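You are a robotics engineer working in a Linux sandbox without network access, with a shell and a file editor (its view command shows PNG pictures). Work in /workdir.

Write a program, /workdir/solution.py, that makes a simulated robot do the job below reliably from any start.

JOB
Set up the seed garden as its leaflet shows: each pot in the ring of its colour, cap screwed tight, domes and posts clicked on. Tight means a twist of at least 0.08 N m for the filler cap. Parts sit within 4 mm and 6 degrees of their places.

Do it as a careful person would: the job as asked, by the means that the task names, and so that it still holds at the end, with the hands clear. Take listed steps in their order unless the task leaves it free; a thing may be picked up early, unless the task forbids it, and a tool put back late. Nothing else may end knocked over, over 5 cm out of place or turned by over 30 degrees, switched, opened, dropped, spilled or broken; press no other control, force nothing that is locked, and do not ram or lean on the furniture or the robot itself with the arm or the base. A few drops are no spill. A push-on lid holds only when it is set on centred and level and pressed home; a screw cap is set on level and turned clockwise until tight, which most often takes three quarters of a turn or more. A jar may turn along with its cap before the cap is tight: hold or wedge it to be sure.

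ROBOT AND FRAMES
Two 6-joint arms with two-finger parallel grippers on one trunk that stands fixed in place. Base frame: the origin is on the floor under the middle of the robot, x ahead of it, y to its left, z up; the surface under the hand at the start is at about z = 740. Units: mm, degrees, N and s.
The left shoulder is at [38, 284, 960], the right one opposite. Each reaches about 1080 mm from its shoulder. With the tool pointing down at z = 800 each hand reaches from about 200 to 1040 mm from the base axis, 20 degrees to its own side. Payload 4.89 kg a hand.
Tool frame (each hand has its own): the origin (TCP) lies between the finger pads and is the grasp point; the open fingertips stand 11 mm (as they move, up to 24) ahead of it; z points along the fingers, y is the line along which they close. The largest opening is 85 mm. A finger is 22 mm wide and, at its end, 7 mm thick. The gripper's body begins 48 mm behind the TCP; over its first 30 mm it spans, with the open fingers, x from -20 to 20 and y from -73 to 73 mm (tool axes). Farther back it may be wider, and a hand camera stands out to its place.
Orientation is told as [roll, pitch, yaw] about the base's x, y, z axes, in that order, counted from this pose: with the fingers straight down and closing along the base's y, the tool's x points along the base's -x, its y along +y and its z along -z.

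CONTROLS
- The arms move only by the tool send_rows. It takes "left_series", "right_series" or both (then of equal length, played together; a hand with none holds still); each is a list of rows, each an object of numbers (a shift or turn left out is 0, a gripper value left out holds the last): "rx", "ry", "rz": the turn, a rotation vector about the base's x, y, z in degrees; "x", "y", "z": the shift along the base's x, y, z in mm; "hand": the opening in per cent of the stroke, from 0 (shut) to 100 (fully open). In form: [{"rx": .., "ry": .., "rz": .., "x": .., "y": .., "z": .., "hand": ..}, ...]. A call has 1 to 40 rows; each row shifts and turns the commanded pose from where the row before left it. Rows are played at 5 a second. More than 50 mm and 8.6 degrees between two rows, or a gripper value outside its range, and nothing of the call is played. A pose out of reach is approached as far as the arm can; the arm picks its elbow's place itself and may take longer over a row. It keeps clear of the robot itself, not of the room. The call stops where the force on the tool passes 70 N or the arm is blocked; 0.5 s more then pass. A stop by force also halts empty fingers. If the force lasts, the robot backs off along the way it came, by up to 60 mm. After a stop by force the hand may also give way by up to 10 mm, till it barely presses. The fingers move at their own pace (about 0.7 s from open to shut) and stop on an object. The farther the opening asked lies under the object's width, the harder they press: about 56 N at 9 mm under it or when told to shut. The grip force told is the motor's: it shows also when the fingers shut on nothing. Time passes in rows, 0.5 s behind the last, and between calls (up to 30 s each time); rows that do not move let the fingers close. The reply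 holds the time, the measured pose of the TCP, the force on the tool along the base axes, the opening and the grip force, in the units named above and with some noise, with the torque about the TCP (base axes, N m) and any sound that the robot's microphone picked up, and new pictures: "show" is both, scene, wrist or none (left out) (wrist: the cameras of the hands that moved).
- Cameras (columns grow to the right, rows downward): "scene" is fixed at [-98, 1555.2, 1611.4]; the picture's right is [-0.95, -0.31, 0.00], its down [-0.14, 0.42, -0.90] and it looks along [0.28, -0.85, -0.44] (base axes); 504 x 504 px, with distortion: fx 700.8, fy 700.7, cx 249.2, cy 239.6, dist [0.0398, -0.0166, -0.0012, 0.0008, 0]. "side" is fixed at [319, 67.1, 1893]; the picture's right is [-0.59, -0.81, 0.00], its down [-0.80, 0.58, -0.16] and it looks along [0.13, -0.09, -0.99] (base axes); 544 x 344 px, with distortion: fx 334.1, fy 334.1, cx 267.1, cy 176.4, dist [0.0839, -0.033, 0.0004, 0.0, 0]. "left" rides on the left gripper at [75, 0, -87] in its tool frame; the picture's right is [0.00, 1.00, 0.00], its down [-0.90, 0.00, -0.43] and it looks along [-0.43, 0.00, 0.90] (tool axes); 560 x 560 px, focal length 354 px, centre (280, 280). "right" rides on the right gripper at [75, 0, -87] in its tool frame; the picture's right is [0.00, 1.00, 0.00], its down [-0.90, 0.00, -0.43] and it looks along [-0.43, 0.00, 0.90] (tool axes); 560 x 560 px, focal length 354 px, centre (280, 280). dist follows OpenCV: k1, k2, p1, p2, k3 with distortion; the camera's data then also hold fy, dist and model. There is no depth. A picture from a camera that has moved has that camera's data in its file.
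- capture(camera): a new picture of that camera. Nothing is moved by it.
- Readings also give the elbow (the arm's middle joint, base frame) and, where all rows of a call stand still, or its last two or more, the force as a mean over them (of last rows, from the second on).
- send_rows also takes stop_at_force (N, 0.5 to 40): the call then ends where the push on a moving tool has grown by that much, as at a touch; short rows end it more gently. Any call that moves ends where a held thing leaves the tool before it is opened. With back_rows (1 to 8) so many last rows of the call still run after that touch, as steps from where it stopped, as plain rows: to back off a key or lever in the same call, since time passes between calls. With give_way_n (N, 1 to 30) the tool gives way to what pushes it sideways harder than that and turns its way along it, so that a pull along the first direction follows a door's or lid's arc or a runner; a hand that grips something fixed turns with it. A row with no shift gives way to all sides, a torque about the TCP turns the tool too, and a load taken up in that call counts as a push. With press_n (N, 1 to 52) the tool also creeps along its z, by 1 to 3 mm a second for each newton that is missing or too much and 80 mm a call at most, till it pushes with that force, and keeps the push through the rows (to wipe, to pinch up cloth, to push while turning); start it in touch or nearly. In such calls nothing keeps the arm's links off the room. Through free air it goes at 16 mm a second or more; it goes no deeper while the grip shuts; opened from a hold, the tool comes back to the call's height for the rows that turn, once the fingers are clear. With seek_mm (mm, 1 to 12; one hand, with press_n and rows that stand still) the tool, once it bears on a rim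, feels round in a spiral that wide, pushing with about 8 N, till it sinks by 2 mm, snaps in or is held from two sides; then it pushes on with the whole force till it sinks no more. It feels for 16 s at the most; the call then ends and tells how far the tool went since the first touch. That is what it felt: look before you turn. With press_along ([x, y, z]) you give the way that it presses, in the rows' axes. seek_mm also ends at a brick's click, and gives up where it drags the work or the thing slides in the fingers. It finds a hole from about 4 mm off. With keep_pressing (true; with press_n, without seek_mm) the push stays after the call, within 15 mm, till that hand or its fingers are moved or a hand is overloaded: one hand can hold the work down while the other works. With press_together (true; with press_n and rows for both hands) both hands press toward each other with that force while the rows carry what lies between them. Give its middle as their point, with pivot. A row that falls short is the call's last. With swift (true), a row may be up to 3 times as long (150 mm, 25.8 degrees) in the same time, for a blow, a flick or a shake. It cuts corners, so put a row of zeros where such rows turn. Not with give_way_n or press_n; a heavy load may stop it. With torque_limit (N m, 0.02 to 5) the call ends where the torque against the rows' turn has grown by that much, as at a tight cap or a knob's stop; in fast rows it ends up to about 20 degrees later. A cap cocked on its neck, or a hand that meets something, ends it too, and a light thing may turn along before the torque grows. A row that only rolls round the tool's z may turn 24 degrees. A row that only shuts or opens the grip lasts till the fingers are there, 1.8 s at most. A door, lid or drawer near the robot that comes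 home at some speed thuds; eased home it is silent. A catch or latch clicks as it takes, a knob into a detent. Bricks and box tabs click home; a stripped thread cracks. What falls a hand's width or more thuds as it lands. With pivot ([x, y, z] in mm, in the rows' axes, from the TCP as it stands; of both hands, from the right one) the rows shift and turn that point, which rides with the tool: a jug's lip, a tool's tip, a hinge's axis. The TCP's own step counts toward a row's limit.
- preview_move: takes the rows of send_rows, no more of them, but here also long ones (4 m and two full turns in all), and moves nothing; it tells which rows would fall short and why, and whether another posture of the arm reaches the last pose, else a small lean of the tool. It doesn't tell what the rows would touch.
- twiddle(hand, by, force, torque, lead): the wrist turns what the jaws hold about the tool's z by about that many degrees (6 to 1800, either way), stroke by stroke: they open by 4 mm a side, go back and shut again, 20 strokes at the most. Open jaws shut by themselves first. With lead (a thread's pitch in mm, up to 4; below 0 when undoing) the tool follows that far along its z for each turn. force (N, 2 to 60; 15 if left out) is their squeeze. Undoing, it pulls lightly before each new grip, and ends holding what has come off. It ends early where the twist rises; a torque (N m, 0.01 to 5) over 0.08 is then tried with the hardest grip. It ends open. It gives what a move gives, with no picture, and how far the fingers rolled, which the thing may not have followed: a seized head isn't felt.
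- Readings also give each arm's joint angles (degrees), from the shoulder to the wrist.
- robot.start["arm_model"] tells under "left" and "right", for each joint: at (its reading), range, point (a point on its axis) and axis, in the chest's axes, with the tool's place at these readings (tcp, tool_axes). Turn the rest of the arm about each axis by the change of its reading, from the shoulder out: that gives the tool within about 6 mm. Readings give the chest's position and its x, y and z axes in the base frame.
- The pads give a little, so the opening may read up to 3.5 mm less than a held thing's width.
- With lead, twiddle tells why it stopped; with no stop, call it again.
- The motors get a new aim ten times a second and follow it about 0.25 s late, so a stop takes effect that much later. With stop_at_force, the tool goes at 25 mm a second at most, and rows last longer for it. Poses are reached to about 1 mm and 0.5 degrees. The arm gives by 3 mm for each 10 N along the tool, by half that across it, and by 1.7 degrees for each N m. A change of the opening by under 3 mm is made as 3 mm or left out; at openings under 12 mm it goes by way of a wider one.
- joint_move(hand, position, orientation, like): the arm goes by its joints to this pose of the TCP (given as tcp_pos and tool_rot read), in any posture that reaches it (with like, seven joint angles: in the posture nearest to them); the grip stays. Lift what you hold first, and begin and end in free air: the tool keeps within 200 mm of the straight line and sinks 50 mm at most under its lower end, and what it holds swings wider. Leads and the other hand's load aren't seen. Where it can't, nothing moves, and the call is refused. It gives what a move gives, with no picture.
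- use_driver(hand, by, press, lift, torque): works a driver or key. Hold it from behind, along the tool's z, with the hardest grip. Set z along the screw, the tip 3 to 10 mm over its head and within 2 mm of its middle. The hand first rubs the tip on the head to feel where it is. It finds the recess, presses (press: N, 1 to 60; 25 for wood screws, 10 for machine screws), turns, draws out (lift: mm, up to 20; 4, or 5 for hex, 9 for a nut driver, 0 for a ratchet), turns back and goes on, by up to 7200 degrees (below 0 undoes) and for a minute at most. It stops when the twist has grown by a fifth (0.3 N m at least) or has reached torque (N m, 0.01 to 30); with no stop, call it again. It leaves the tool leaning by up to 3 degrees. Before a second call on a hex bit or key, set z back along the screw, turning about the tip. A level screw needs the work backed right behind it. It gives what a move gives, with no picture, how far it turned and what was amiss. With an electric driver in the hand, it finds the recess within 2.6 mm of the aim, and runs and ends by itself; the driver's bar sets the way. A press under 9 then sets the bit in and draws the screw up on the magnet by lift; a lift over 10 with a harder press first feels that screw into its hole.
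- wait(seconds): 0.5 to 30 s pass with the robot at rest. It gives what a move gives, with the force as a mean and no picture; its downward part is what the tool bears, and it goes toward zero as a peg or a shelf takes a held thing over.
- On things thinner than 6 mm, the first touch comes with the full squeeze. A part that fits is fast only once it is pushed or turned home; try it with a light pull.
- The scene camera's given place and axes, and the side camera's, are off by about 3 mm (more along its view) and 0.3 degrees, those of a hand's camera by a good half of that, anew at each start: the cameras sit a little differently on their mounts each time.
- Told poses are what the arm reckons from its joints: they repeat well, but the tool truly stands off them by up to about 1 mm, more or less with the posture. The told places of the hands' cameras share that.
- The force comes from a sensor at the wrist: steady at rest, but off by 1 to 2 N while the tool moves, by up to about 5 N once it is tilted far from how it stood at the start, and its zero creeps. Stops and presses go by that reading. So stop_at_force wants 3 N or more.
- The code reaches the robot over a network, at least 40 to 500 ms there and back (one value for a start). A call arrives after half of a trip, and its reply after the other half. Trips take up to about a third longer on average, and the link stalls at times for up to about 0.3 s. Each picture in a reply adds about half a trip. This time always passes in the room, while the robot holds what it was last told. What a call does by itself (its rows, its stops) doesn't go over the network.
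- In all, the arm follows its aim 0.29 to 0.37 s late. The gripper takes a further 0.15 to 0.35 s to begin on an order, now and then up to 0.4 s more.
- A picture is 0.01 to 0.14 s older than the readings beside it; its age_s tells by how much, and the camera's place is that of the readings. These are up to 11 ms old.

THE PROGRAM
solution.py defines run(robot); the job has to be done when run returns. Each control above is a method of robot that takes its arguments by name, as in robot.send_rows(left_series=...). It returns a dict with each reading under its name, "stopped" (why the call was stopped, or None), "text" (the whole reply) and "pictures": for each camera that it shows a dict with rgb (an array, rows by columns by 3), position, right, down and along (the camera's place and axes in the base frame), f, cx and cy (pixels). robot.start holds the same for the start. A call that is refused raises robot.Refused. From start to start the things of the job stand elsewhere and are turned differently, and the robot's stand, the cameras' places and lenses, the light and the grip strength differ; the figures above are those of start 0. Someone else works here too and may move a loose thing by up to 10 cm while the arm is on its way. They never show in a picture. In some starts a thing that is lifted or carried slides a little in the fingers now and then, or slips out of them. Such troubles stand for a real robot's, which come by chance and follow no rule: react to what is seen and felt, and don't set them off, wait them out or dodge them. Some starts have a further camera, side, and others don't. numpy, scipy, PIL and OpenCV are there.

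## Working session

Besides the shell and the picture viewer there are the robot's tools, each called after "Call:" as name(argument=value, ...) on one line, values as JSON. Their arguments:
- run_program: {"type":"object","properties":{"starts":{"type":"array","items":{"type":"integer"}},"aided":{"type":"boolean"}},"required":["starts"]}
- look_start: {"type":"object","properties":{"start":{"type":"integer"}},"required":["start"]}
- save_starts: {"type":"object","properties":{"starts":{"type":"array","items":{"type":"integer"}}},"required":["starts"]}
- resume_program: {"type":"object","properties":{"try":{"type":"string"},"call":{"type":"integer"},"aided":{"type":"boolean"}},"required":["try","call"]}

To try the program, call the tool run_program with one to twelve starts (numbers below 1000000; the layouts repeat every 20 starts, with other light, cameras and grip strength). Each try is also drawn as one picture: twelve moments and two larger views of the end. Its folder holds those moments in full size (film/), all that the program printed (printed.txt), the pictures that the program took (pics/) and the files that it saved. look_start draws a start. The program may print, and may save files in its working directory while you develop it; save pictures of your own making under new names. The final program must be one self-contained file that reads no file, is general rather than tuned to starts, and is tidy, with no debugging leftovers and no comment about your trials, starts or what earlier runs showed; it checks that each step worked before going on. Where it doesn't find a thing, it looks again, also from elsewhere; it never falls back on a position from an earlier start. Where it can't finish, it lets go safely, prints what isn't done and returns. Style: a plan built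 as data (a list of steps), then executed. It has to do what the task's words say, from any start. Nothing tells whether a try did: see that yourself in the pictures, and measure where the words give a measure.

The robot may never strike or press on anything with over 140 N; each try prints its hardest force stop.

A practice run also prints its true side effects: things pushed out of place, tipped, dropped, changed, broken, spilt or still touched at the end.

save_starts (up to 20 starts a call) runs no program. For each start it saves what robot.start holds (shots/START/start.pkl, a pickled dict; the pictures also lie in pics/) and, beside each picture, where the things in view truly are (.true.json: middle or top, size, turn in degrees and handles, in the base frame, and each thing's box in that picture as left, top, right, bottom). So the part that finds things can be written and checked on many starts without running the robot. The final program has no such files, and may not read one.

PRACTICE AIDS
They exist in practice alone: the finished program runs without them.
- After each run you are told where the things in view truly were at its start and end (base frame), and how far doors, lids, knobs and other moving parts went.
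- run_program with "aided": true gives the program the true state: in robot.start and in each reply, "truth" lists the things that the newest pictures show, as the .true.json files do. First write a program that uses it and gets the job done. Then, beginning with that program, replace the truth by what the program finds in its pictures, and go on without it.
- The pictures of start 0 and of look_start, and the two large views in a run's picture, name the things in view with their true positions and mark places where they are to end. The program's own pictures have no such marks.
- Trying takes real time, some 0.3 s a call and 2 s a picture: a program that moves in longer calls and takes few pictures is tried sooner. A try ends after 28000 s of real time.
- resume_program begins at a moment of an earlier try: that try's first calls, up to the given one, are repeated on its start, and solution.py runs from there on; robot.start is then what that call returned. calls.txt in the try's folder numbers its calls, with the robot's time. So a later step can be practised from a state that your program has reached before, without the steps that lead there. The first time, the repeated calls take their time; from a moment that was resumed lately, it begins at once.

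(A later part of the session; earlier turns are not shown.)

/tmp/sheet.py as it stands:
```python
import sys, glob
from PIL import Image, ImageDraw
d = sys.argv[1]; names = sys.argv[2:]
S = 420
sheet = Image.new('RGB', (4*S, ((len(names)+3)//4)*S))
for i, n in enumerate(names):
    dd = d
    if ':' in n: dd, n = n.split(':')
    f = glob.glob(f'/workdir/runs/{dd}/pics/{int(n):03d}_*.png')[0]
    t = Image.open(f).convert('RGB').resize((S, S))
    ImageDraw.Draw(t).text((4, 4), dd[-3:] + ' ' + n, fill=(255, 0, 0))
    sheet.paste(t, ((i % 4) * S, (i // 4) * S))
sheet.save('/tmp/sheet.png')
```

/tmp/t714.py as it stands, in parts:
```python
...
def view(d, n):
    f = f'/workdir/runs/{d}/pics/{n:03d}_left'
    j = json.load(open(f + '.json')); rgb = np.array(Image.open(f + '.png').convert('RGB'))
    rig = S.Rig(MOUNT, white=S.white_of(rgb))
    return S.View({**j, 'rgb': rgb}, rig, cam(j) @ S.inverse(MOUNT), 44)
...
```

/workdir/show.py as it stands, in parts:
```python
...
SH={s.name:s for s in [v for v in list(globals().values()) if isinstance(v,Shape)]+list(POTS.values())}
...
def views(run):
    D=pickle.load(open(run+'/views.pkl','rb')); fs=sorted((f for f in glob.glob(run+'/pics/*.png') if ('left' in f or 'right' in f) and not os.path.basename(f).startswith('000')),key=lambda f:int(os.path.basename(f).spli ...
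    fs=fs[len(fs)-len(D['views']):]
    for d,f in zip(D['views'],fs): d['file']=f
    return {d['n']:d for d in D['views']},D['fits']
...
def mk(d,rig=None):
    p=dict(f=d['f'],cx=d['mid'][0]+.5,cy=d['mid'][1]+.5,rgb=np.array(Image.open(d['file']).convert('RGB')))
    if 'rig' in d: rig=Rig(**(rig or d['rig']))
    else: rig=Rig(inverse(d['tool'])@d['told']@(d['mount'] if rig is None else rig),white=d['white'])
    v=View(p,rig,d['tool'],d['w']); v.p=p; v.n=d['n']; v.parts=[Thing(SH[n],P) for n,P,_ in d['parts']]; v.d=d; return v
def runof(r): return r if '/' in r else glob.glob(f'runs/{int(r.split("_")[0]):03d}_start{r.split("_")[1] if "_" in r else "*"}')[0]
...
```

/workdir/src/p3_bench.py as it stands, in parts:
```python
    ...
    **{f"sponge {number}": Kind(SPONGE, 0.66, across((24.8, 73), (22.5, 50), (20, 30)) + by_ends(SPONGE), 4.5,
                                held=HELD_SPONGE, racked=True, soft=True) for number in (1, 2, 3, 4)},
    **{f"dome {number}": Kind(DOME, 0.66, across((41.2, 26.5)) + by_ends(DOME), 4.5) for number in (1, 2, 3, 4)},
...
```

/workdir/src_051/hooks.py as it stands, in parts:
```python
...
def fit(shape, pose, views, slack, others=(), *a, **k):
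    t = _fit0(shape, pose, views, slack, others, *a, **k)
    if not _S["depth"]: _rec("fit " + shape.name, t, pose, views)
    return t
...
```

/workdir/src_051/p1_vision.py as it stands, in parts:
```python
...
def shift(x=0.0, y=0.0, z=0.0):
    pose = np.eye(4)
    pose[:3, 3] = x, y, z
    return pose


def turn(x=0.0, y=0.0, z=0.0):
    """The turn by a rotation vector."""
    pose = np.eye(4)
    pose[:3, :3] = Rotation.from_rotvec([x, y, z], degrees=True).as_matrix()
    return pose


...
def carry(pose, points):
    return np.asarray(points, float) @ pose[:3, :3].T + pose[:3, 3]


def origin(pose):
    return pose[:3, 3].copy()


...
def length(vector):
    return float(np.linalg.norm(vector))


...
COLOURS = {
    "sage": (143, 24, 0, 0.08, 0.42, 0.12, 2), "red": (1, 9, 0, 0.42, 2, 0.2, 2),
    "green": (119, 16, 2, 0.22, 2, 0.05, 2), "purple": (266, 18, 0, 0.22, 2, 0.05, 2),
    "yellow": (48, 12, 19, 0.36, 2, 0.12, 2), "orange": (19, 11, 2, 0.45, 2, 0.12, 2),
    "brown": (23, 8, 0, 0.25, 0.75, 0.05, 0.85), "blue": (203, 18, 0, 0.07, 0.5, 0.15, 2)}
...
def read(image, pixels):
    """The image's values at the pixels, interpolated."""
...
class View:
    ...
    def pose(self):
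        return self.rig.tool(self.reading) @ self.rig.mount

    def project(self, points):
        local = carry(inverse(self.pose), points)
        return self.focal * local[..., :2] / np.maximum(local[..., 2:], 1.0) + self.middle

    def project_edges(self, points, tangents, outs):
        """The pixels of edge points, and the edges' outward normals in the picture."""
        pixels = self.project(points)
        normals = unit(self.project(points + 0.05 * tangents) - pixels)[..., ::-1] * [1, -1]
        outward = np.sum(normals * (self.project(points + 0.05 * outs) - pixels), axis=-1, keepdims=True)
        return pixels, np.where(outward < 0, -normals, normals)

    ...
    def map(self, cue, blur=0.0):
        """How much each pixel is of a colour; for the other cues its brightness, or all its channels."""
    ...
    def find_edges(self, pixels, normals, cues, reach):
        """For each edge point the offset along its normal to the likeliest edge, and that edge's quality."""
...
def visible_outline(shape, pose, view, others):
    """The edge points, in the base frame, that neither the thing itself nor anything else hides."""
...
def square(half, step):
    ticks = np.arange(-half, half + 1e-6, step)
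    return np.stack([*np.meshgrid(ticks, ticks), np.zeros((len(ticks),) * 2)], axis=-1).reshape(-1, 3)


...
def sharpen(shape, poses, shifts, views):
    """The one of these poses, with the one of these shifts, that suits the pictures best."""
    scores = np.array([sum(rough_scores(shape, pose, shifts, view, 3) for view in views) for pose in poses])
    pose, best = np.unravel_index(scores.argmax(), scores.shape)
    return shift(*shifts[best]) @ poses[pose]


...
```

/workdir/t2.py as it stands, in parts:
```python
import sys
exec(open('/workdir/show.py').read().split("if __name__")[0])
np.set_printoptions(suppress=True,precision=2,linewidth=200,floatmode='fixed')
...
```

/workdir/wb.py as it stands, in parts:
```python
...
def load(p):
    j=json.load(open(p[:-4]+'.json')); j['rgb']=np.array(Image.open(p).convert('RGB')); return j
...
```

View /tmp/sheet.png

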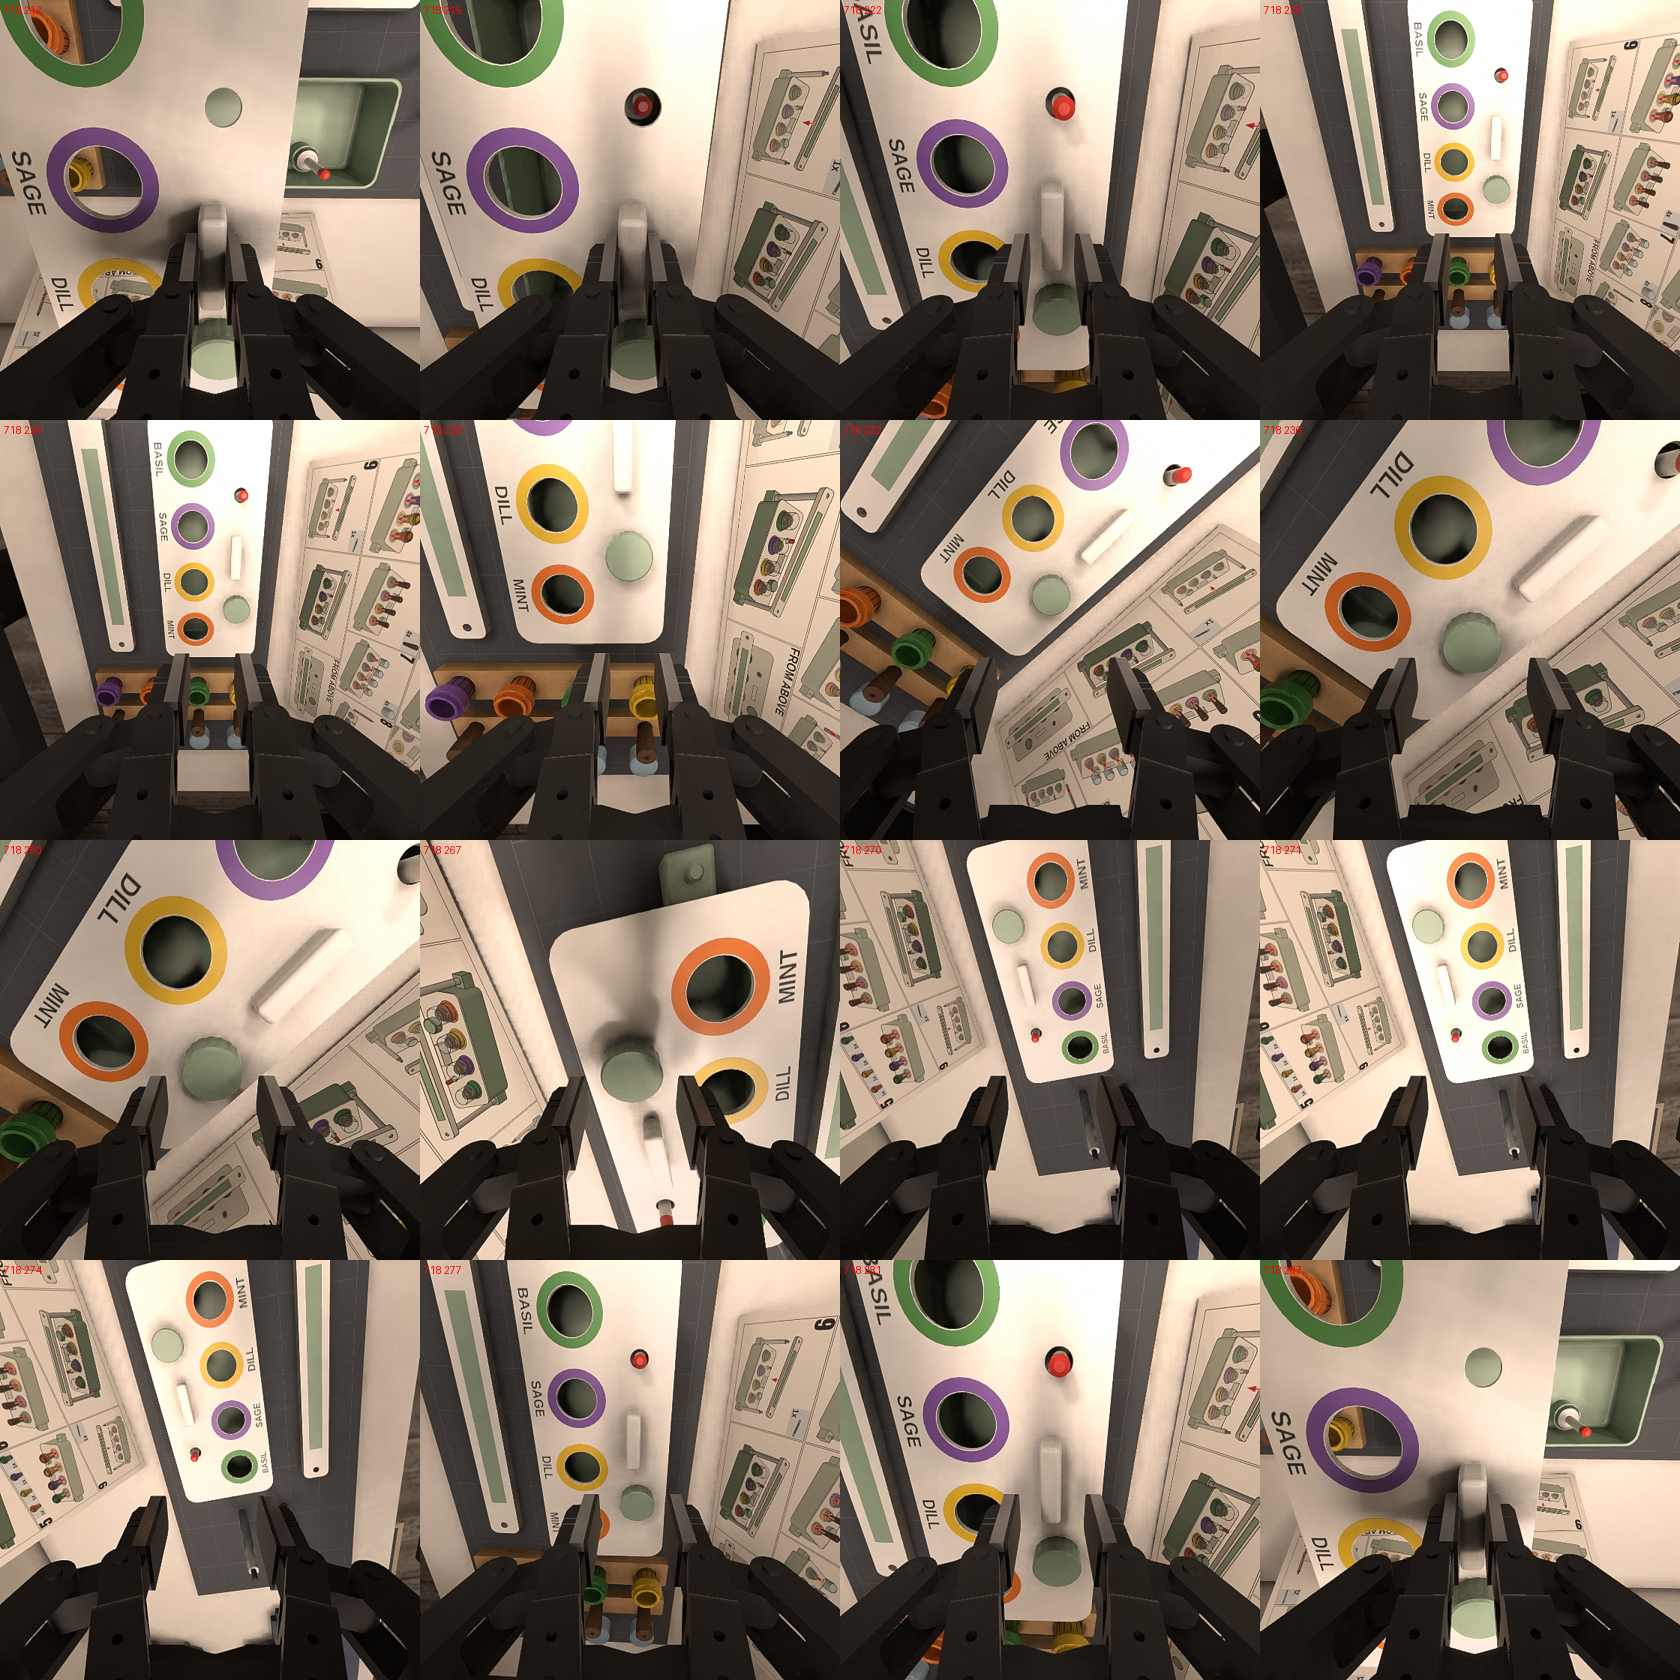

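```bash
cd /workdir && python3 /tmp/sheet.py 052_start718 $(ls runs/052_start718/pics | grep png | sort -n | tail -16 | cut -d_ -f1 | sed 's/^0*//' | tr '\n' ' '); cat > /tmp/t718.py <<'EOF'
exec(open('/tmp/t714.py').read().split("if __name__")[0])
import glob, os
ns = sorted(int(os.path.basename(f).split('_')[0]) for f in glob.glob('/workdir/runs/052_start718/pics/*_left.png'))
guess = S.shift(377, 137, 751) @ S.turn(z=90.5)
for n in ns[-16:]:
    v = view('052_start718', n)
    t = S.sharpen(S.BAR, [guess @ S.turn(z=a) for a in range(-2, 3, 1)], S.square(8, 2), [v])
    g = S.fit(S.BAR, t, [v], (3, 3, 1, 0, 0, 2), reaches=(8, 6, 4, 3, 2, 2))
    P, T, O, cu = S.visible_outline(S.BAR, g.pose, v, [])
    if not len(P): continue
    px, nn = v.project_edges(P, T, O); off, q = v.find_edges(px, nn, cu, 2.5); gg = q * np.exp(-(off / 1.3) ** 4)
    print(n, f'{g.score:.2f}', S.origin(g.pose).round(1), 'cam z', v.pose[2, 3].round(), ' '.join(f'{c}:{gg[cu == c].mean():.2f}({(cu==c).sum()})' for c in ('sage', 'light', 'dark')), f" col {S.read(v.map('sage'), (px - 2 * nn)[cu == 'sage']).mean():.2f}")
EOF
python3 /tmp/t718.py 2>/dev/null
```

```text
905 0.99 [377.9 138.2 750.4] cam z 1003.0 sage:0.98(62) light:0.99(57) dark:0.99(104)  col 0.99
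909 0.56 [377.9 139.  750.2] cam z 895.0 sage:0.74(47) light:0.99(34) dark:0.00(40)  col 0.76
912 0.96 [376.4 139.2 751.4] cam z 1095.0 sage:0.97(62) light:0.92(62) dark:0.98(104)  col 0.99
915 0.97 [378.1 138.4 750.6] cam z 1004.0 sage:0.97(62) light:0.99(55) dark:0.97(101)  col 0.99
918 0.58 [378.  138.3 750.2] cam z 895.0 sage:0.76(47) light:0.99(34) dark:0.01(40)  col 0.79
921 0.96 [376.6 139.2 751.5] cam z 1096.0 sage:0.97(62) light:0.91(62) dark:0.99(104)  col 1.00
924 0.99 [377.9 138.6 750.7] cam z 1005.0 sage:0.98(62) light:0.99(57) dark:0.99(104)  col 0.99
927 0.65 [377.9 138.3 750.3] cam z 895.0 sage:0.78(47) light:0.98(34) dark:0.22(40)  col 0.81
930 0.90 [376.3 139.2 751.2] cam z 1096.0 sage:0.98(62) light:0.93(62) dark:0.83(104)  col 0.99
933 0.87 [377.9 138.6 750.7] cam z 1003.0 sage:0.93(62) light:0.97(56) dark:0.79(101)  col 0.95
936 0.59 [378.  145.  750.4] cam z 896.0 sage:0.81(47) light:0.99(32) dark:0.00(40)  col 0.83
942 0.08 [387.8 143.2 750.9] cam z 1127.0 sage:0.00(21) light:0.32(23) dark:0.00(52)  col 0.00
946 0.13 [387.4 131.  750.9] cam z 1127.0 sage:0.00(62) light:0.53(54) dark:0.00(104)  col 0.00
949 0.03 [371.4 144.4 751.1] cam z 1072.0 sage:0.00(62) light:0.00(45) dark:0.06(92)  col 0.00
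955 0.01 [369.3 147.3 750.9] cam z 1059.0 sage:0.00(62) light:0.00(44) dark:0.02(92)  col 0.00
958 0.01 [385.3 135.4 751. ] cam z 1263.0 sage:0.00(62) light:0.02(57) dark:0.01(104)  col 0.00
```

View /tmp/sheet.png

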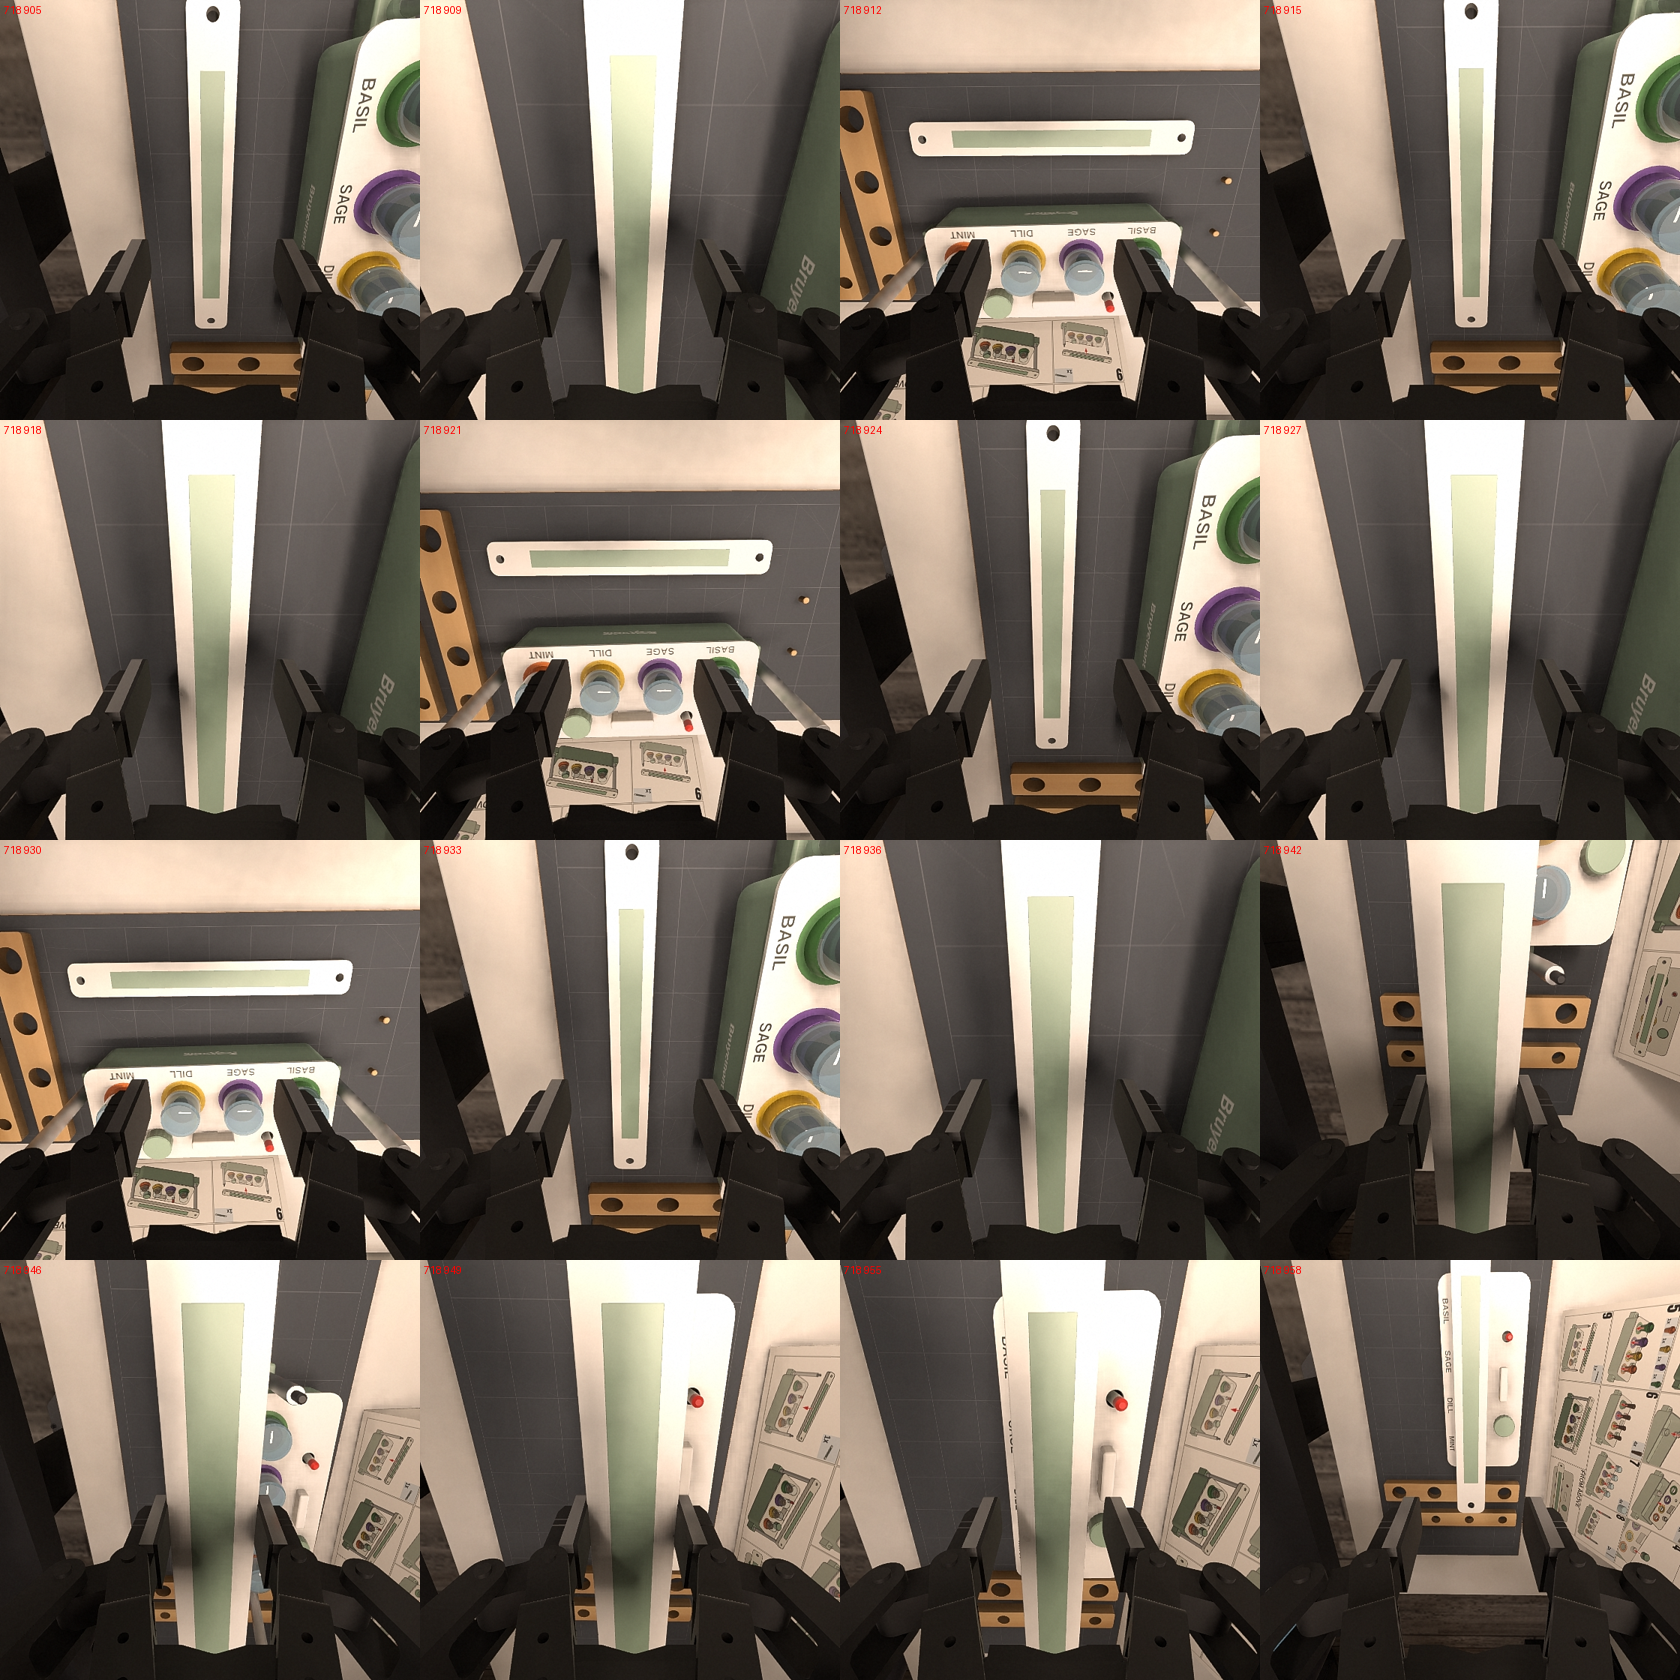

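```bash
cd /workdir && nproc && cat > /tmp/t718.py <<'EOF'
exec(open('/tmp/t714.py').read().split("if __name__")[0])
import cv2
guess = S.shift(377.9, 138.6, 750.5) @ S.turn(z=90.5)
for n in (909, 918, 927, 936):
    raw = np.array(Image.open(f'/workdir/runs/052_start718/pics/{n}_left.png').convert('RGB'))
    v = view('052_start718', n); w = v.rig.white
    px = v.project(S.carry(guess, [[x, 0, 14] for x in (-124, -116, 116, 124)])).round().astype(int)
    print(n, 'white', w.round(2), [(raw[y, x].tolist(), (255 * v.rgb[y, x]).round().astype(int).tolist()) for x, y in px if 0 <= x < 560 and 0 <= y < 400])
    for k in (0, 0.4, 0.6, 1):
        v = view('052_start718', n); v.map('sage')
        x = raw / 255; v.rgb = cv2.GaussianBlur(np.minimum(x * w.max() / w, 1 - k * (1 - x)).astype(np.float32), (0, 0), 0.7)
        g = S.fit(S.BAR, guess, [v], (3, 3, 1, 0, 0, 2)); print('   ', k, f'{g.score:.2f}', S.origin(g.pose).round(1))
EOF
python3 /tmp/t718.py; python3 - <<'EOF'
import glob,pickle
for r in sorted(glob.glob('/workdir/runs/0[3-6]*/views.pkl')):
    D=pickle.load(open(r,'rb'))
    if D['views'] and len(D['views'])>60: print(r[14:-10], len(D['views']), {d['side']:d['rig']['white'].round(2).tolist() for d in D['views']})
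EOF
```

```text
2
909 white [1.13 0.99 0.88] [([255, 255, 216], [255, 255, 255]), ([254, 254, 255], [254, 255, 255])]
    0 0.56 [377.9 138.5 750. ]
    0.4 0.64 [378.  138.5 750.2]
    0.6 0.72 [378.  138.6 750.3]
    1 0.81 [378.  138.6 750.2]
918 white [1.13 0.99 0.88] [([250, 247, 207], [250, 255, 255]), ([255, 255, 255], [255, 255, 255])]
    0 0.58 [378.  138.3 750. ]
    0.4 0.72 [378.  138.3 750.1]
    0.6 0.80 [378.  138.3 750.1]
    1 0.90 [378.  138.3 750.1]
927 white [1.13 0.99 0.88] [([248, 244, 205], [248, 255, 255]), ([254, 255, 254], [254, 255, 255])]
    0 0.66 [377.9 138.3 750.1]
    0.4 0.80 [377.9 138.4 750.2]
    0.6 0.87 [377.9 138.4 750.2]
    1 0.92 [377.9 138.4 750.2]
936 white [1.13 0.99 0.88] [([238, 235, 196], [239, 255, 253]), ([254, 254, 254], [254, 255, 255])]
    0 0.73 [378.  138.5 750.2]
    0.4 0.92 [378.  138.5 750.3]
    0.6 0.94 [378.  138.5 750.3]
    1 0.95 [378.  138.5 750.3]
031_start14 80 {'right': [1.06, 1.01, 0.92]}
032_start14 166 {'left': [1.11, 1.0, 0.89], 'right': [1.06, 1.01, 0.92]}
032_start3 197 {'left': [1.01, 1.01, 0.98], 'right': [1.05, 1.01, 0.93]}
032_start7 156 {'left': [1.05, 1.03, 0.92], 'right': [1.04, 1.03, 0.93]}
033_start200 113 {'left': [0.98, 1.0, 1.02], 'right': [1.0, 1.02, 0.98]}
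033_start221 113 {'left': [1.05, 1.02, 0.92], 'right': [1.04, 1.03, 0.92]}
033_start242 113 {'left': [1.03, 1.0, 0.97], 'right': [1.0, 1.01, 0.99]}
033_start263 123 {'left': [1.02, 1.02, 0.96], 'right': [1.04, 1.02, 0.95]}
033_start284 136 {'left': [1.09, 1.0, 0.91], 'right': [1.04, 1.01, 0.95]}
033_start305 113 {'left': [1.01, 1.0, 0.99], 'right': [1.01, 1.01, 0.98]}
033_start326 113 {'left': [1.07, 1.02, 0.91], 'right': [1.05, 1.02, 0.93]}
033_start347 113 {'left': [1.06, 1.01, 0.93], 'right': [1.02, 1.02, 0.96]}
033_start368 115 {'left': [1.07, 1.01, 0.92], 'right': [1.06, 1.02, 0.92]}
033_start389 113 {'left': [1.07, 1.02, 0.91], 'right': [1.07, 1.03, 0.91]}
033_start410 113 {'left': [0.99, 1.0, 1.02], 'right': [1.03, 1.01, 0.97]}
034_start12 122 {'left': [1.01, 1.0, 0.99], 'right': [1.0, 1.01, 1.0]}
034_start16 114 {'left': [1.11, 1.0, 0.89], 'right': [1.04, 1.03, 0.93]}
034_start3 110 {'left': [1.01, 1.01, 0.98], 'right': [1.05, 1.01, 0.93]}
034_start4 109 {'left': [1.04, 0.99, 0.97], 'right': [1.01, 1.02, 0.97]}
034_start9 111 {'left': [0.99, 1.02, 0.99], 'right': [1.02, 1.02, 0.96]}
035_start10 158 {'left': [1.01, 1.01, 0.98], 'right': [1.0, 1.0, 1.0]}
035_start3 189 {'left': [1.01, 1.01, 0.98], 'right': [1.05, 1.01, 0.93]}
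035_start4 216 {'left': [1.04, 0.99, 0.97], 'right': [1.01, 1.02, 0.97]}
036_start10 75 {'left': [1.01, 1.01, 0.98], 'right': [1.0, 1.0, 1.0]}
036_start12 65 {'left': [1.01, 1.0, 0.99], 'right': [1.0, 1.0, 1.0]}
036_start3 171 {'left': [1.01, 1.01, 0.98], 'right': [1.05, 1.01, 0.93]}
036_start7 177 {'left': [1.05, 1.03, 0.92], 'right': [1.04, 1.03, 0.93]}
037_start10 177 {'left': [1.01, 1.01, 0.98], 'right': [1.0, 1.0, 1.0]}
037_start12 184 {'left': [1.01, 1.0, 0.99], 'right': [1.0, 1.01, 1.0]}
037_start16 161 {'left': [1.11, 1.0, 0.89], 'right': [1.04, 1.03, 0.93]}
050_start612 168 {'left': [1.02, 1.02, 0.96], 'right': [1.03, 1.02, 0.95]}
050_start613 121 {'left': [1.03, 1.01, 0.95], 'right': [1.03, 1.01, 0.96]}
050_start615 124 {'left': [1.03, 1.02, 0.96], 'right': [1.07, 1.0, 0.93]}
050_start623 126 {'left': [1.09, 1.03, 0.88], 'right': [1.13, 1.01, 0.86]}
060_start714 121 {'left': [0.98, 1.02, 1.0], 'right': [1.01, 1.02, 0.97]}
060_start717 132 {'left': [1.02, 1.02, 0.97], 'right': [1.03, 1.01, 0.96]}
060_start718 130 {'left': [1.13, 0.99, 0.87], 'right': [1.03, 1.01, 0.96]}
```

```bash
cd /workdir && cat > /tmp/knee.py <<'EOF'
import sys
exec(open('/workdir/show.py').read().split("if __name__")[0])
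KS = (0, 0.6, 1)
def variant(d, m, k):
    v = mk(d, m)
    for c in COLOURS: v.map(c)
    x, w = v.p['rgb'] / 255, v.rig.white
    v.rgb = cv2.GaussianBlur(np.minimum(x * w.max() / w, 1 - k * (1 - x)).astype(np.float32), (0, 0), 0.7)
    return v
out = []
for r in sys.argv[2:]:
    V, F = views(runof(r)); C = {}
    for ns, sn, pose, sc, m in F:
        if sc < 0.45 or sn.startswith('L:'): continue
        sh = SH[sn]; d = V[ns[0]]
        held = d['load'] and length(origin(pose) - origin(d['tool'])) < 120 and pose[2, 3] > 800
        if held and sn == 'HELD_SPONGE': sh = replace(sh, flat=(d['w'] + .5) / 24.8)
        if held: sh = replace(sh, tint=None)
        res = []
        for k in KS:
            if len(C) > 30: C = {}
            vs = []
            for n in ns:
                if (n, k) not in C: C[n, k] = variant(V[n], m, k)
                vs.append(C[n, k])
            oth = [] if held else [p for p in vs[0].parts if p.shape.solids is not sh.solids or length(origin(p.pose) - origin(pose)) > 25]
            t = fit(sh, pose, vs, (2, 2, 1.5 * bool(held or len(ns) > 1), 0, 0, 0 if sh.round else 1), oth)
            res.append((t.score, origin(t.pose)))
        st = 'survey' if d['step'] < 0 else 'held' if held else 'loose' if pose[2, 3] < 760 else 'seated'
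        out.append((sn.split('[')[0], st, r, ns[0], sc, res))
pickle.dump(out, open(sys.argv[1], 'wb'))
EOF
(timeout 560 python3 /tmp/knee.py /tmp/k1.pkl 60_718 50_623 34_16 &  timeout 560 python3 /tmp/knee.py /tmp/k2.pkl 33_284 33_326 37_16 ; wait); python3 - <<'EOF'
import pickle,numpy as np,collections
R=collections.defaultdict(list)
for f in ('/tmp/k1.pkl','/tmp/k2.pkl'):
    for o in pickle.load(open(f,'rb')): R[o[:2]].append(o)
for k in sorted(R):
    v=R[k]; S=np.array([[r[0] for r in o[5]] for o in v]); D=np.array([[np.linalg.norm(r[1]-o[5][0][1]) for r in o[5][1:]] for o in v])
    print(f'{k[0]:12}{k[1]:7}{len(v):4} min',S.min(0).round(2),'p10',np.percentile(S,10,axis=0).round(2),'med',np.median(S,0).round(2),'worst change',(S[:,1:]-S[:,:1]).min(0).round(2),'shift med',np.median(D,0).round(2),'max',D.max(0).round(2))
EOF
```

```text
BAR         held     10 min [0.56 0.56 0.56] p10 [0.57 0.57 0.57] med [0.88 0.9  0.92] worst change [-0. -0.] shift med [0.09 0.12] max [0.27 0.32]
BAR         loose    10 min [0.84 0.84 0.84] p10 [0.84 0.84 0.84] med [0.94 0.96 0.95] worst change [-0.03 -0.04] shift med [0.01 0.01] max [0.21 0.29]
BAR         seated   17 min [0.5  0.51 0.52] p10 [0.56 0.61 0.63] med [0.86 0.91 0.92] worst change [-0. -0.] shift med [0.29 0.31] max [2.32 2.36]
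BAR         survey   16 min [0.47 0.47 0.47] p10 [0.47 0.48 0.48] med [0.64 0.64 0.63] worst change [-0. -0.] shift med [0.01 0.01] max [0.14 0.16]
BARE_POTS   held     44 min [0.53 0.53 0.51] p10 [0.59 0.59 0.59] med [0.69 0.69 0.68] worst change [-0.01 -0.02] shift med [0.01 0.01] max [0.3  0.29]
CAP         held      8 min [0.49 0.49 0.49] p10 [0.51 0.51 0.5 ] med [0.66 0.67 0.66] worst change [-0.   -0.01] shift med [0.02 0.03] max [0.34 0.35]
CAP         loose    12 min [0.78 0.78 0.77] p10 [0.79 0.79 0.78] med [0.89 0.89 0.89] worst change [-0.   -0.02] shift med [0.   0.01] max [0.02 0.02]
CAP         seated    5 min [0.59 0.59 0.59] p10 [0.67 0.69 0.64] med [0.84 0.84 0.84] worst change [-0.01 -0.07] shift med [0.03 0.02] max [0.3  0.36]
CAP         survey   11 min [0.43 0.48 0.42] p10 [0.51 0.51 0.51] med [0.73 0.73 0.73] worst change [-0.01 -0.03] shift med [0.   0.01] max [0.24 0.27]
DECK        held     12 min [0.68 0.68 0.67] p10 [0.71 0.71 0.71] med [0.9  0.91 0.91] worst change [-0.01 -0.  ] shift med [0.02 0.02] max [0.09 0.1 ]
DECK        loose    24 min [0.83 0.85 0.85] p10 [0.87 0.87 0.87] med [0.98 0.99 0.99] worst change [-0.01 -0.  ] shift med [0.04 0.03] max [0.15 0.16]
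DECK        seated  183 min [0.49 0.5  0.25] p10 [0.86 0.88 0.88] med [0.96 0.97 0.97] worst change [-0.11 -0.63] shift med [0.02 0.02] max [0.58 0.55]
DECK        survey   10 min [0.98 0.98 0.99] p10 [0.99 1.   1.  ] med [1. 1. 1.] worst change [-0. -0.] shift med [0.04 0.05] max [0.17 0.14]
DOME        held     32 min [0.8  0.79 0.8 ] p10 [0.86 0.86 0.85] med [0.91 0.91 0.9 ] worst change [-0.06 -0.04] shift med [0.03 0.02] max [0.37 0.39]
DOME        loose    42 min [0.9 0.9 0.9] p10 [0.93 0.93 0.92] med [0.97 0.97 0.97] worst change [-0.02 -0.01] shift med [0. 0.] max [0.02 0.09]
DOME        seated    1 min [0.99 0.99 0.99] p10 [0.99 0.99 0.99] med [0.99 0.99 0.99] worst change [ 0. -0.] shift med [0. 0.] max [0. 0.]
DOME        survey   24 min [0.87 0.87 0.87] p10 [0.92 0.92 0.92] med [0.97 0.97 0.97] worst change [-0. -0.] shift med [0.   0.01] max [0.03 0.02]
FLOAT       held     10 min [0.6  0.6  0.61] p10 [0.67 0.67 0.67] med [0.8 0.8 0.8] worst change [-0.02 -0.02] shift med [0.   0.01] max [0.25 0.22]
FLOAT       loose    12 min [0.89 0.88 0.89] p10 [0.92 0.92 0.91] med [0.93 0.93 0.93] worst change [-0.01 -0.  ] shift med [0.01 0.  ] max [0.02 0.04]
FLOAT       seated   14 min [0.69 0.69 0.67] p10 [0.78 0.77 0.78] med [0.85 0.84 0.85] worst change [-0.06 -0.02] shift med [0.01 0.02] max [0.42 0.39]
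FLOAT       survey    6 min [0.86 0.86 0.86] p10 [0.9 0.9 0.9] med [0.95 0.95 0.95] worst change [-0. -0.] shift med [0.01 0.01] max [0.08 0.08]
HELD_SPONGE held     36 min [0.88 0.89 0.88] p10 [0.9  0.91 0.91] med [0.96 0.96 0.96] worst change [-0.01 -0.03] shift med [0.02 0.01] max [1.47 1.45]
LUG         loose     7 min [0.7  0.7  0.69] p10 [0.7 0.7 0.7] med [0.75 0.75 0.73] worst change [-0.   -0.02] shift med [0.   0.01] max [0.02 0.06]
POST        held     16 min [0.67 0.68 0.67] p10 [0.74 0.74 0.72] med [0.89 0.87 0.87] worst change [-0.03 -0.04] shift med [0.   0.01] max [0.43 0.49]
POST        loose    24 min [0.73 0.73 0.73] p10 [0.79 0.79 0.78] med [0.9  0.9  0.89] worst change [-0.   -0.02] shift med [0.01 0.01] max [0.04 0.06]
POST        seated   12 min [0.68 0.68 0.68] p10 [0.69 0.72 0.69] med [0.82 0.83 0.82] worst change [-0.   -0.02] shift med [0.01 0.01] max [0.28 0.29]
POST        survey   19 min [0.42 0.45 0.46] p10 [0.46 0.48 0.48] med [0.78 0.79 0.78] worst change [-0.02 -0.03] shift med [0.02 0.03] max [1.58 1.36]
POTS        loose    48 min [0.61 0.61 0.62] p10 [0.7  0.7  0.69] med [0.76 0.76 0.76] worst change [-0.   -0.02] shift med [0.   0.01] max [0.03 0.06]
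POTS        survey   24 min [0.72 0.72 0.72] p10 [0.74 0.73 0.73] med [0.78 0.78 0.78] worst change [-0.01 -0.01] shift med [0.   0.01] max [0.01 0.02]
SEATED_POT  seated   77 min [0.51 0.51 0.5 ] p10 [0.65 0.66 0.67] med [0.82 0.82 0.8 ] worst change [-0.   -0.05] shift med [0.   0.02] max [0.08 0.21]
SPONGE      loose   134 min [0.45 0.45 0.45] p10 [0.49 0.49 0.49] med [0.56 0.56 0.56] worst change [-0.02 -0.02] shift med [0.   0.01] max [0.04 0.29]
SPONGE      seated   36 min [0.8 0.8 0.8] p10 [0.85 0.85 0.85] med [0.89 0.88 0.89] worst change [-0.03 -0.03] shift med [0.   0.01] max [0.07 0.08]
SPONGE      survey   24 min [0.89 0.89 0.89] p10 [0.9 0.9 0.9] med [0.93 0.93 0.93] worst change [-0.   -0.01] shift med [0.   0.01] max [0.   0.05]
TANK        loose    11 min [0.68 0.68 0.68] p10 [0.69 0.69 0.69] med [0.81 0.81 0.81] worst change [-0.01 -0.  ] shift med [0. 0.] max [0.05 0.03]
TANK        survey   19 min [0.45 0.45 0.45] p10 [0.47 0.47 0.46] med [0.67 0.67 0.67] worst change [-0.   -0.01] shift med [0. 0.] max [0.03 0.08]
```

```bash
cd /workdir && python3 - <<'EOF'
import pickle,numpy as np
O=[o for f in ('/tmp/k1.pkl','/tmp/k2.pkl') for o in pickle.load(open(f,'rb'))]
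for o in sorted(O,key=lambda o:min(r[0] for r in o[5][1:])-o[5][0][0])[:6]: print(o[:4],round(o[4],2),[(round(r[0],2),r[1].round(1).tolist()) for r in o[5]])
print()
for o in O:
    if o[0]=='BAR' and o[1] in('seated','held'): print(o[:4],round(o[4],2),[(round(r[0],2),r[1].round(1).tolist()) for r in o[5]])
EOF
```

```text
('DECK', 'seated', '60_718', 629) 0.88 [(0.88, [530.3, 142.5, 819.3]), (0.89, [530.3, 142.4, 819.3]), (0.25, [530.3, 142.4, 819.3])]
('DECK', 'seated', '34_16', 124) 0.99 [(0.99, [470.5, 49.4, 818.7]), (0.88, [470.5, 49.4, 818.7]), (0.88, [470.5, 49.4, 818.7])]
('CAP', 'seated', '60_718', 203) 0.89 [(0.79, [558.7, 73.4, 831.1]), (0.93, [558.8, 73.1, 831.1]), (0.72, [558.4, 73.7, 831.1])]
('DOME', 'held', '50_623', 479) 0.93 [(0.93, [502.1, 174.7, 878.3]), (0.86, [502.1, 174.7, 878.3]), (0.91, [502.1, 174.7, 878.3])]
('FLOAT', 'seated', '60_718', 56) 0.85 [(0.85, [560.9, 203.1, 773.4]), (0.79, [560.7, 203.2, 773.4]), (0.82, [560.7, 203.2, 773.4])]
('SEATED_POT', 'seated', '33_326', 328) 0.78 [(0.83, [463.2, 25.6, 788.6]), (0.83, [463.2, 25.6, 788.6]), (0.77, [463.1, 25.6, 788.6])]

('BAR', 'held', '60_718', 617) 0.67 [(0.67, [451.3, 228.0, 1013.1]), (0.87, [451.3, 227.9, 1013.2]), (0.92, [451.3, 227.9, 1013.1])]
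('BAR', 'held', '60_718', 620) 0.8 [(0.79, [509.1, 142.3, 959.6]), (0.91, [509.1, 142.3, 959.3]), (0.91, [509.1, 142.3, 959.3])]
('BAR', 'seated', '60_718', 629) 0.58 [(0.58, [509.5, 142.7, 921.1]), (0.67, [509.5, 142.7, 920.6]), (0.7, [509.5, 142.7, 920.7])]
('BAR', 'seated', '60_718', 633) 0.59 [(0.59, [509.2, 141.4, 920.0]), (0.67, [509.3, 142.8, 921.8]), (0.72, [509.3, 142.9, 921.8])]
('BAR', 'seated', '60_718', 636) 0.71 [(0.71, [507.3, 145.7, 925.3]), (0.74, [507.5, 145.9, 925.3]), (0.73, [507.5, 145.9, 925.3])]
('BAR', 'seated', '60_718', 636) 0.52 [(0.52, [615.7, 124.4, 925.6]), (0.51, [616.1, 124.6, 925.6]), (0.52, [616.1, 124.4, 925.6])]
('BAR', 'seated', '60_718', 636) 0.98 [(0.98, [509.4, 144.1, 921.7]), (0.98, [509.3, 144.2, 921.7]), (0.98, [509.3, 144.2, 921.7])]
('BAR', 'seated', '60_718', 636) 0.5 [(0.5, [615.8, 123.8, 925.2]), (0.52, [616.2, 124.0, 925.2]), (0.53, [616.2, 123.9, 925.2])]
('BAR', 'seated', '60_718', 639) 0.61 [(0.61, [509.4, 142.5, 921.7]), (0.78, [509.4, 142.8, 921.7]), (0.84, [509.3, 142.8, 921.7])]
('BAR', 'seated', '60_718', 639) 0.88 [(0.88, [509.4, 142.7, 922.3]), (0.94, [509.4, 142.9, 922.3]), (0.94, [509.4, 142.9, 922.3])]
('BAR', 'seated', '60_718', 639) 0.84 [(0.84, [509.3, 142.6, 922.4]), (0.89, [509.3, 142.6, 922.0]), (0.9, [509.3, 142.6, 921.9])]
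('BAR', 'held', '60_718', 651) 0.87 [(0.87, [589.8, 367.3, 1012.1]), (0.89, [589.8, 367.4, 1012.0]), (0.89, [589.8, 367.4, 1012.0])]
('BAR', 'held', '60_718', 654) 0.92 [(0.92, [508.6, 141.6, 958.4]), (0.96, [508.5, 141.7, 958.5]), (0.96, [508.5, 141.7, 958.5])]
('BAR', 'seated', '60_718', 665) 0.86 [(0.86, [508.4, 142.8, 921.2]), (0.91, [508.3, 142.8, 920.5]), (0.92, [508.3, 142.7, 920.3])]
('BAR', 'seated', '60_718', 665) 0.9 [(0.9, [508.2, 142.9, 920.6]), (0.97, [508.1, 143.1, 920.6]), (0.99, [508.1, 143.1, 920.6])]
('BAR', 'held', '50_623', 587) 0.94 [(0.94, [431.9, 223.7, 1014.3]), (0.96, [431.9, 223.6, 1014.4]), (0.97, [431.9, 223.6, 1014.5])]
('BAR', 'held', '50_623', 590) 0.9 [(0.9, [502.5, 143.3, 957.7]), (0.9, [502.5, 143.3, 957.8]), (0.91, [502.5, 143.3, 957.8])]
('BAR', 'seated', '50_623', 599) 0.89 [(0.89, [501.5, 143.4, 920.3]), (0.93, [501.5, 143.4, 919.4]), (0.93, [501.5, 143.4, 919.3])]
('BAR', 'seated', '50_623', 599) 0.9 [(0.9, [501.7, 143.4, 919.3]), (0.98, [501.6, 143.3, 919.3]), (0.99, [501.6, 143.2, 919.3])]
('BAR', 'held', '33_326', 571) 0.98 [(0.98, [398.8, 140.7, 1015.6]), (0.98, [398.8, 140.7, 1015.6]), (0.98, [398.8, 140.7, 1015.6])]
('BAR', 'held', '33_326', 574) 0.93 [(0.93, [463.8, 58.1, 959.2]), (0.94, [463.8, 58.1, 959.1]), (0.95, [463.8, 58.1, 959.1])]
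('BAR', 'seated', '33_326', 584) 0.9 [(0.9, [463.5, 58.2, 921.1]), (0.91, [463.6, 58.1, 920.9]), (0.93, [463.6, 58.1, 920.9])]
('BAR', 'seated', '33_326', 584) 0.97 [(0.97, [463.9, 58.9, 920.4]), (0.98, [463.8, 58.8, 920.4]), (0.99, [463.8, 58.8, 920.4])]
('BAR', 'held', '37_16', 994) 0.56 [(0.56, [502.0, 282.4, 1009.8]), (0.56, [502.0, 282.4, 1009.8]), (0.56, [502.0, 282.4, 1009.8])]
('BAR', 'held', '37_16', 997) 0.57 [(0.57, [445.6, 47.3, 958.3]), (0.57, [445.6, 47.3, 958.3]), (0.57, [445.6, 47.3, 958.3])]
('BAR', 'seated', '37_16', 1006) 0.84 [(0.84, [445.7, 48.1, 920.3]), (0.85, [445.6, 48.0, 919.6]), (0.85, [445.6, 48.0, 919.6])]
('BAR', 'seated', '37_16', 1006) 0.97 [(0.97, [445.5, 48.4, 920.3]), (0.97, [445.4, 48.4, 920.3]), (0.98, [445.5, 48.4, 920.3])]
```

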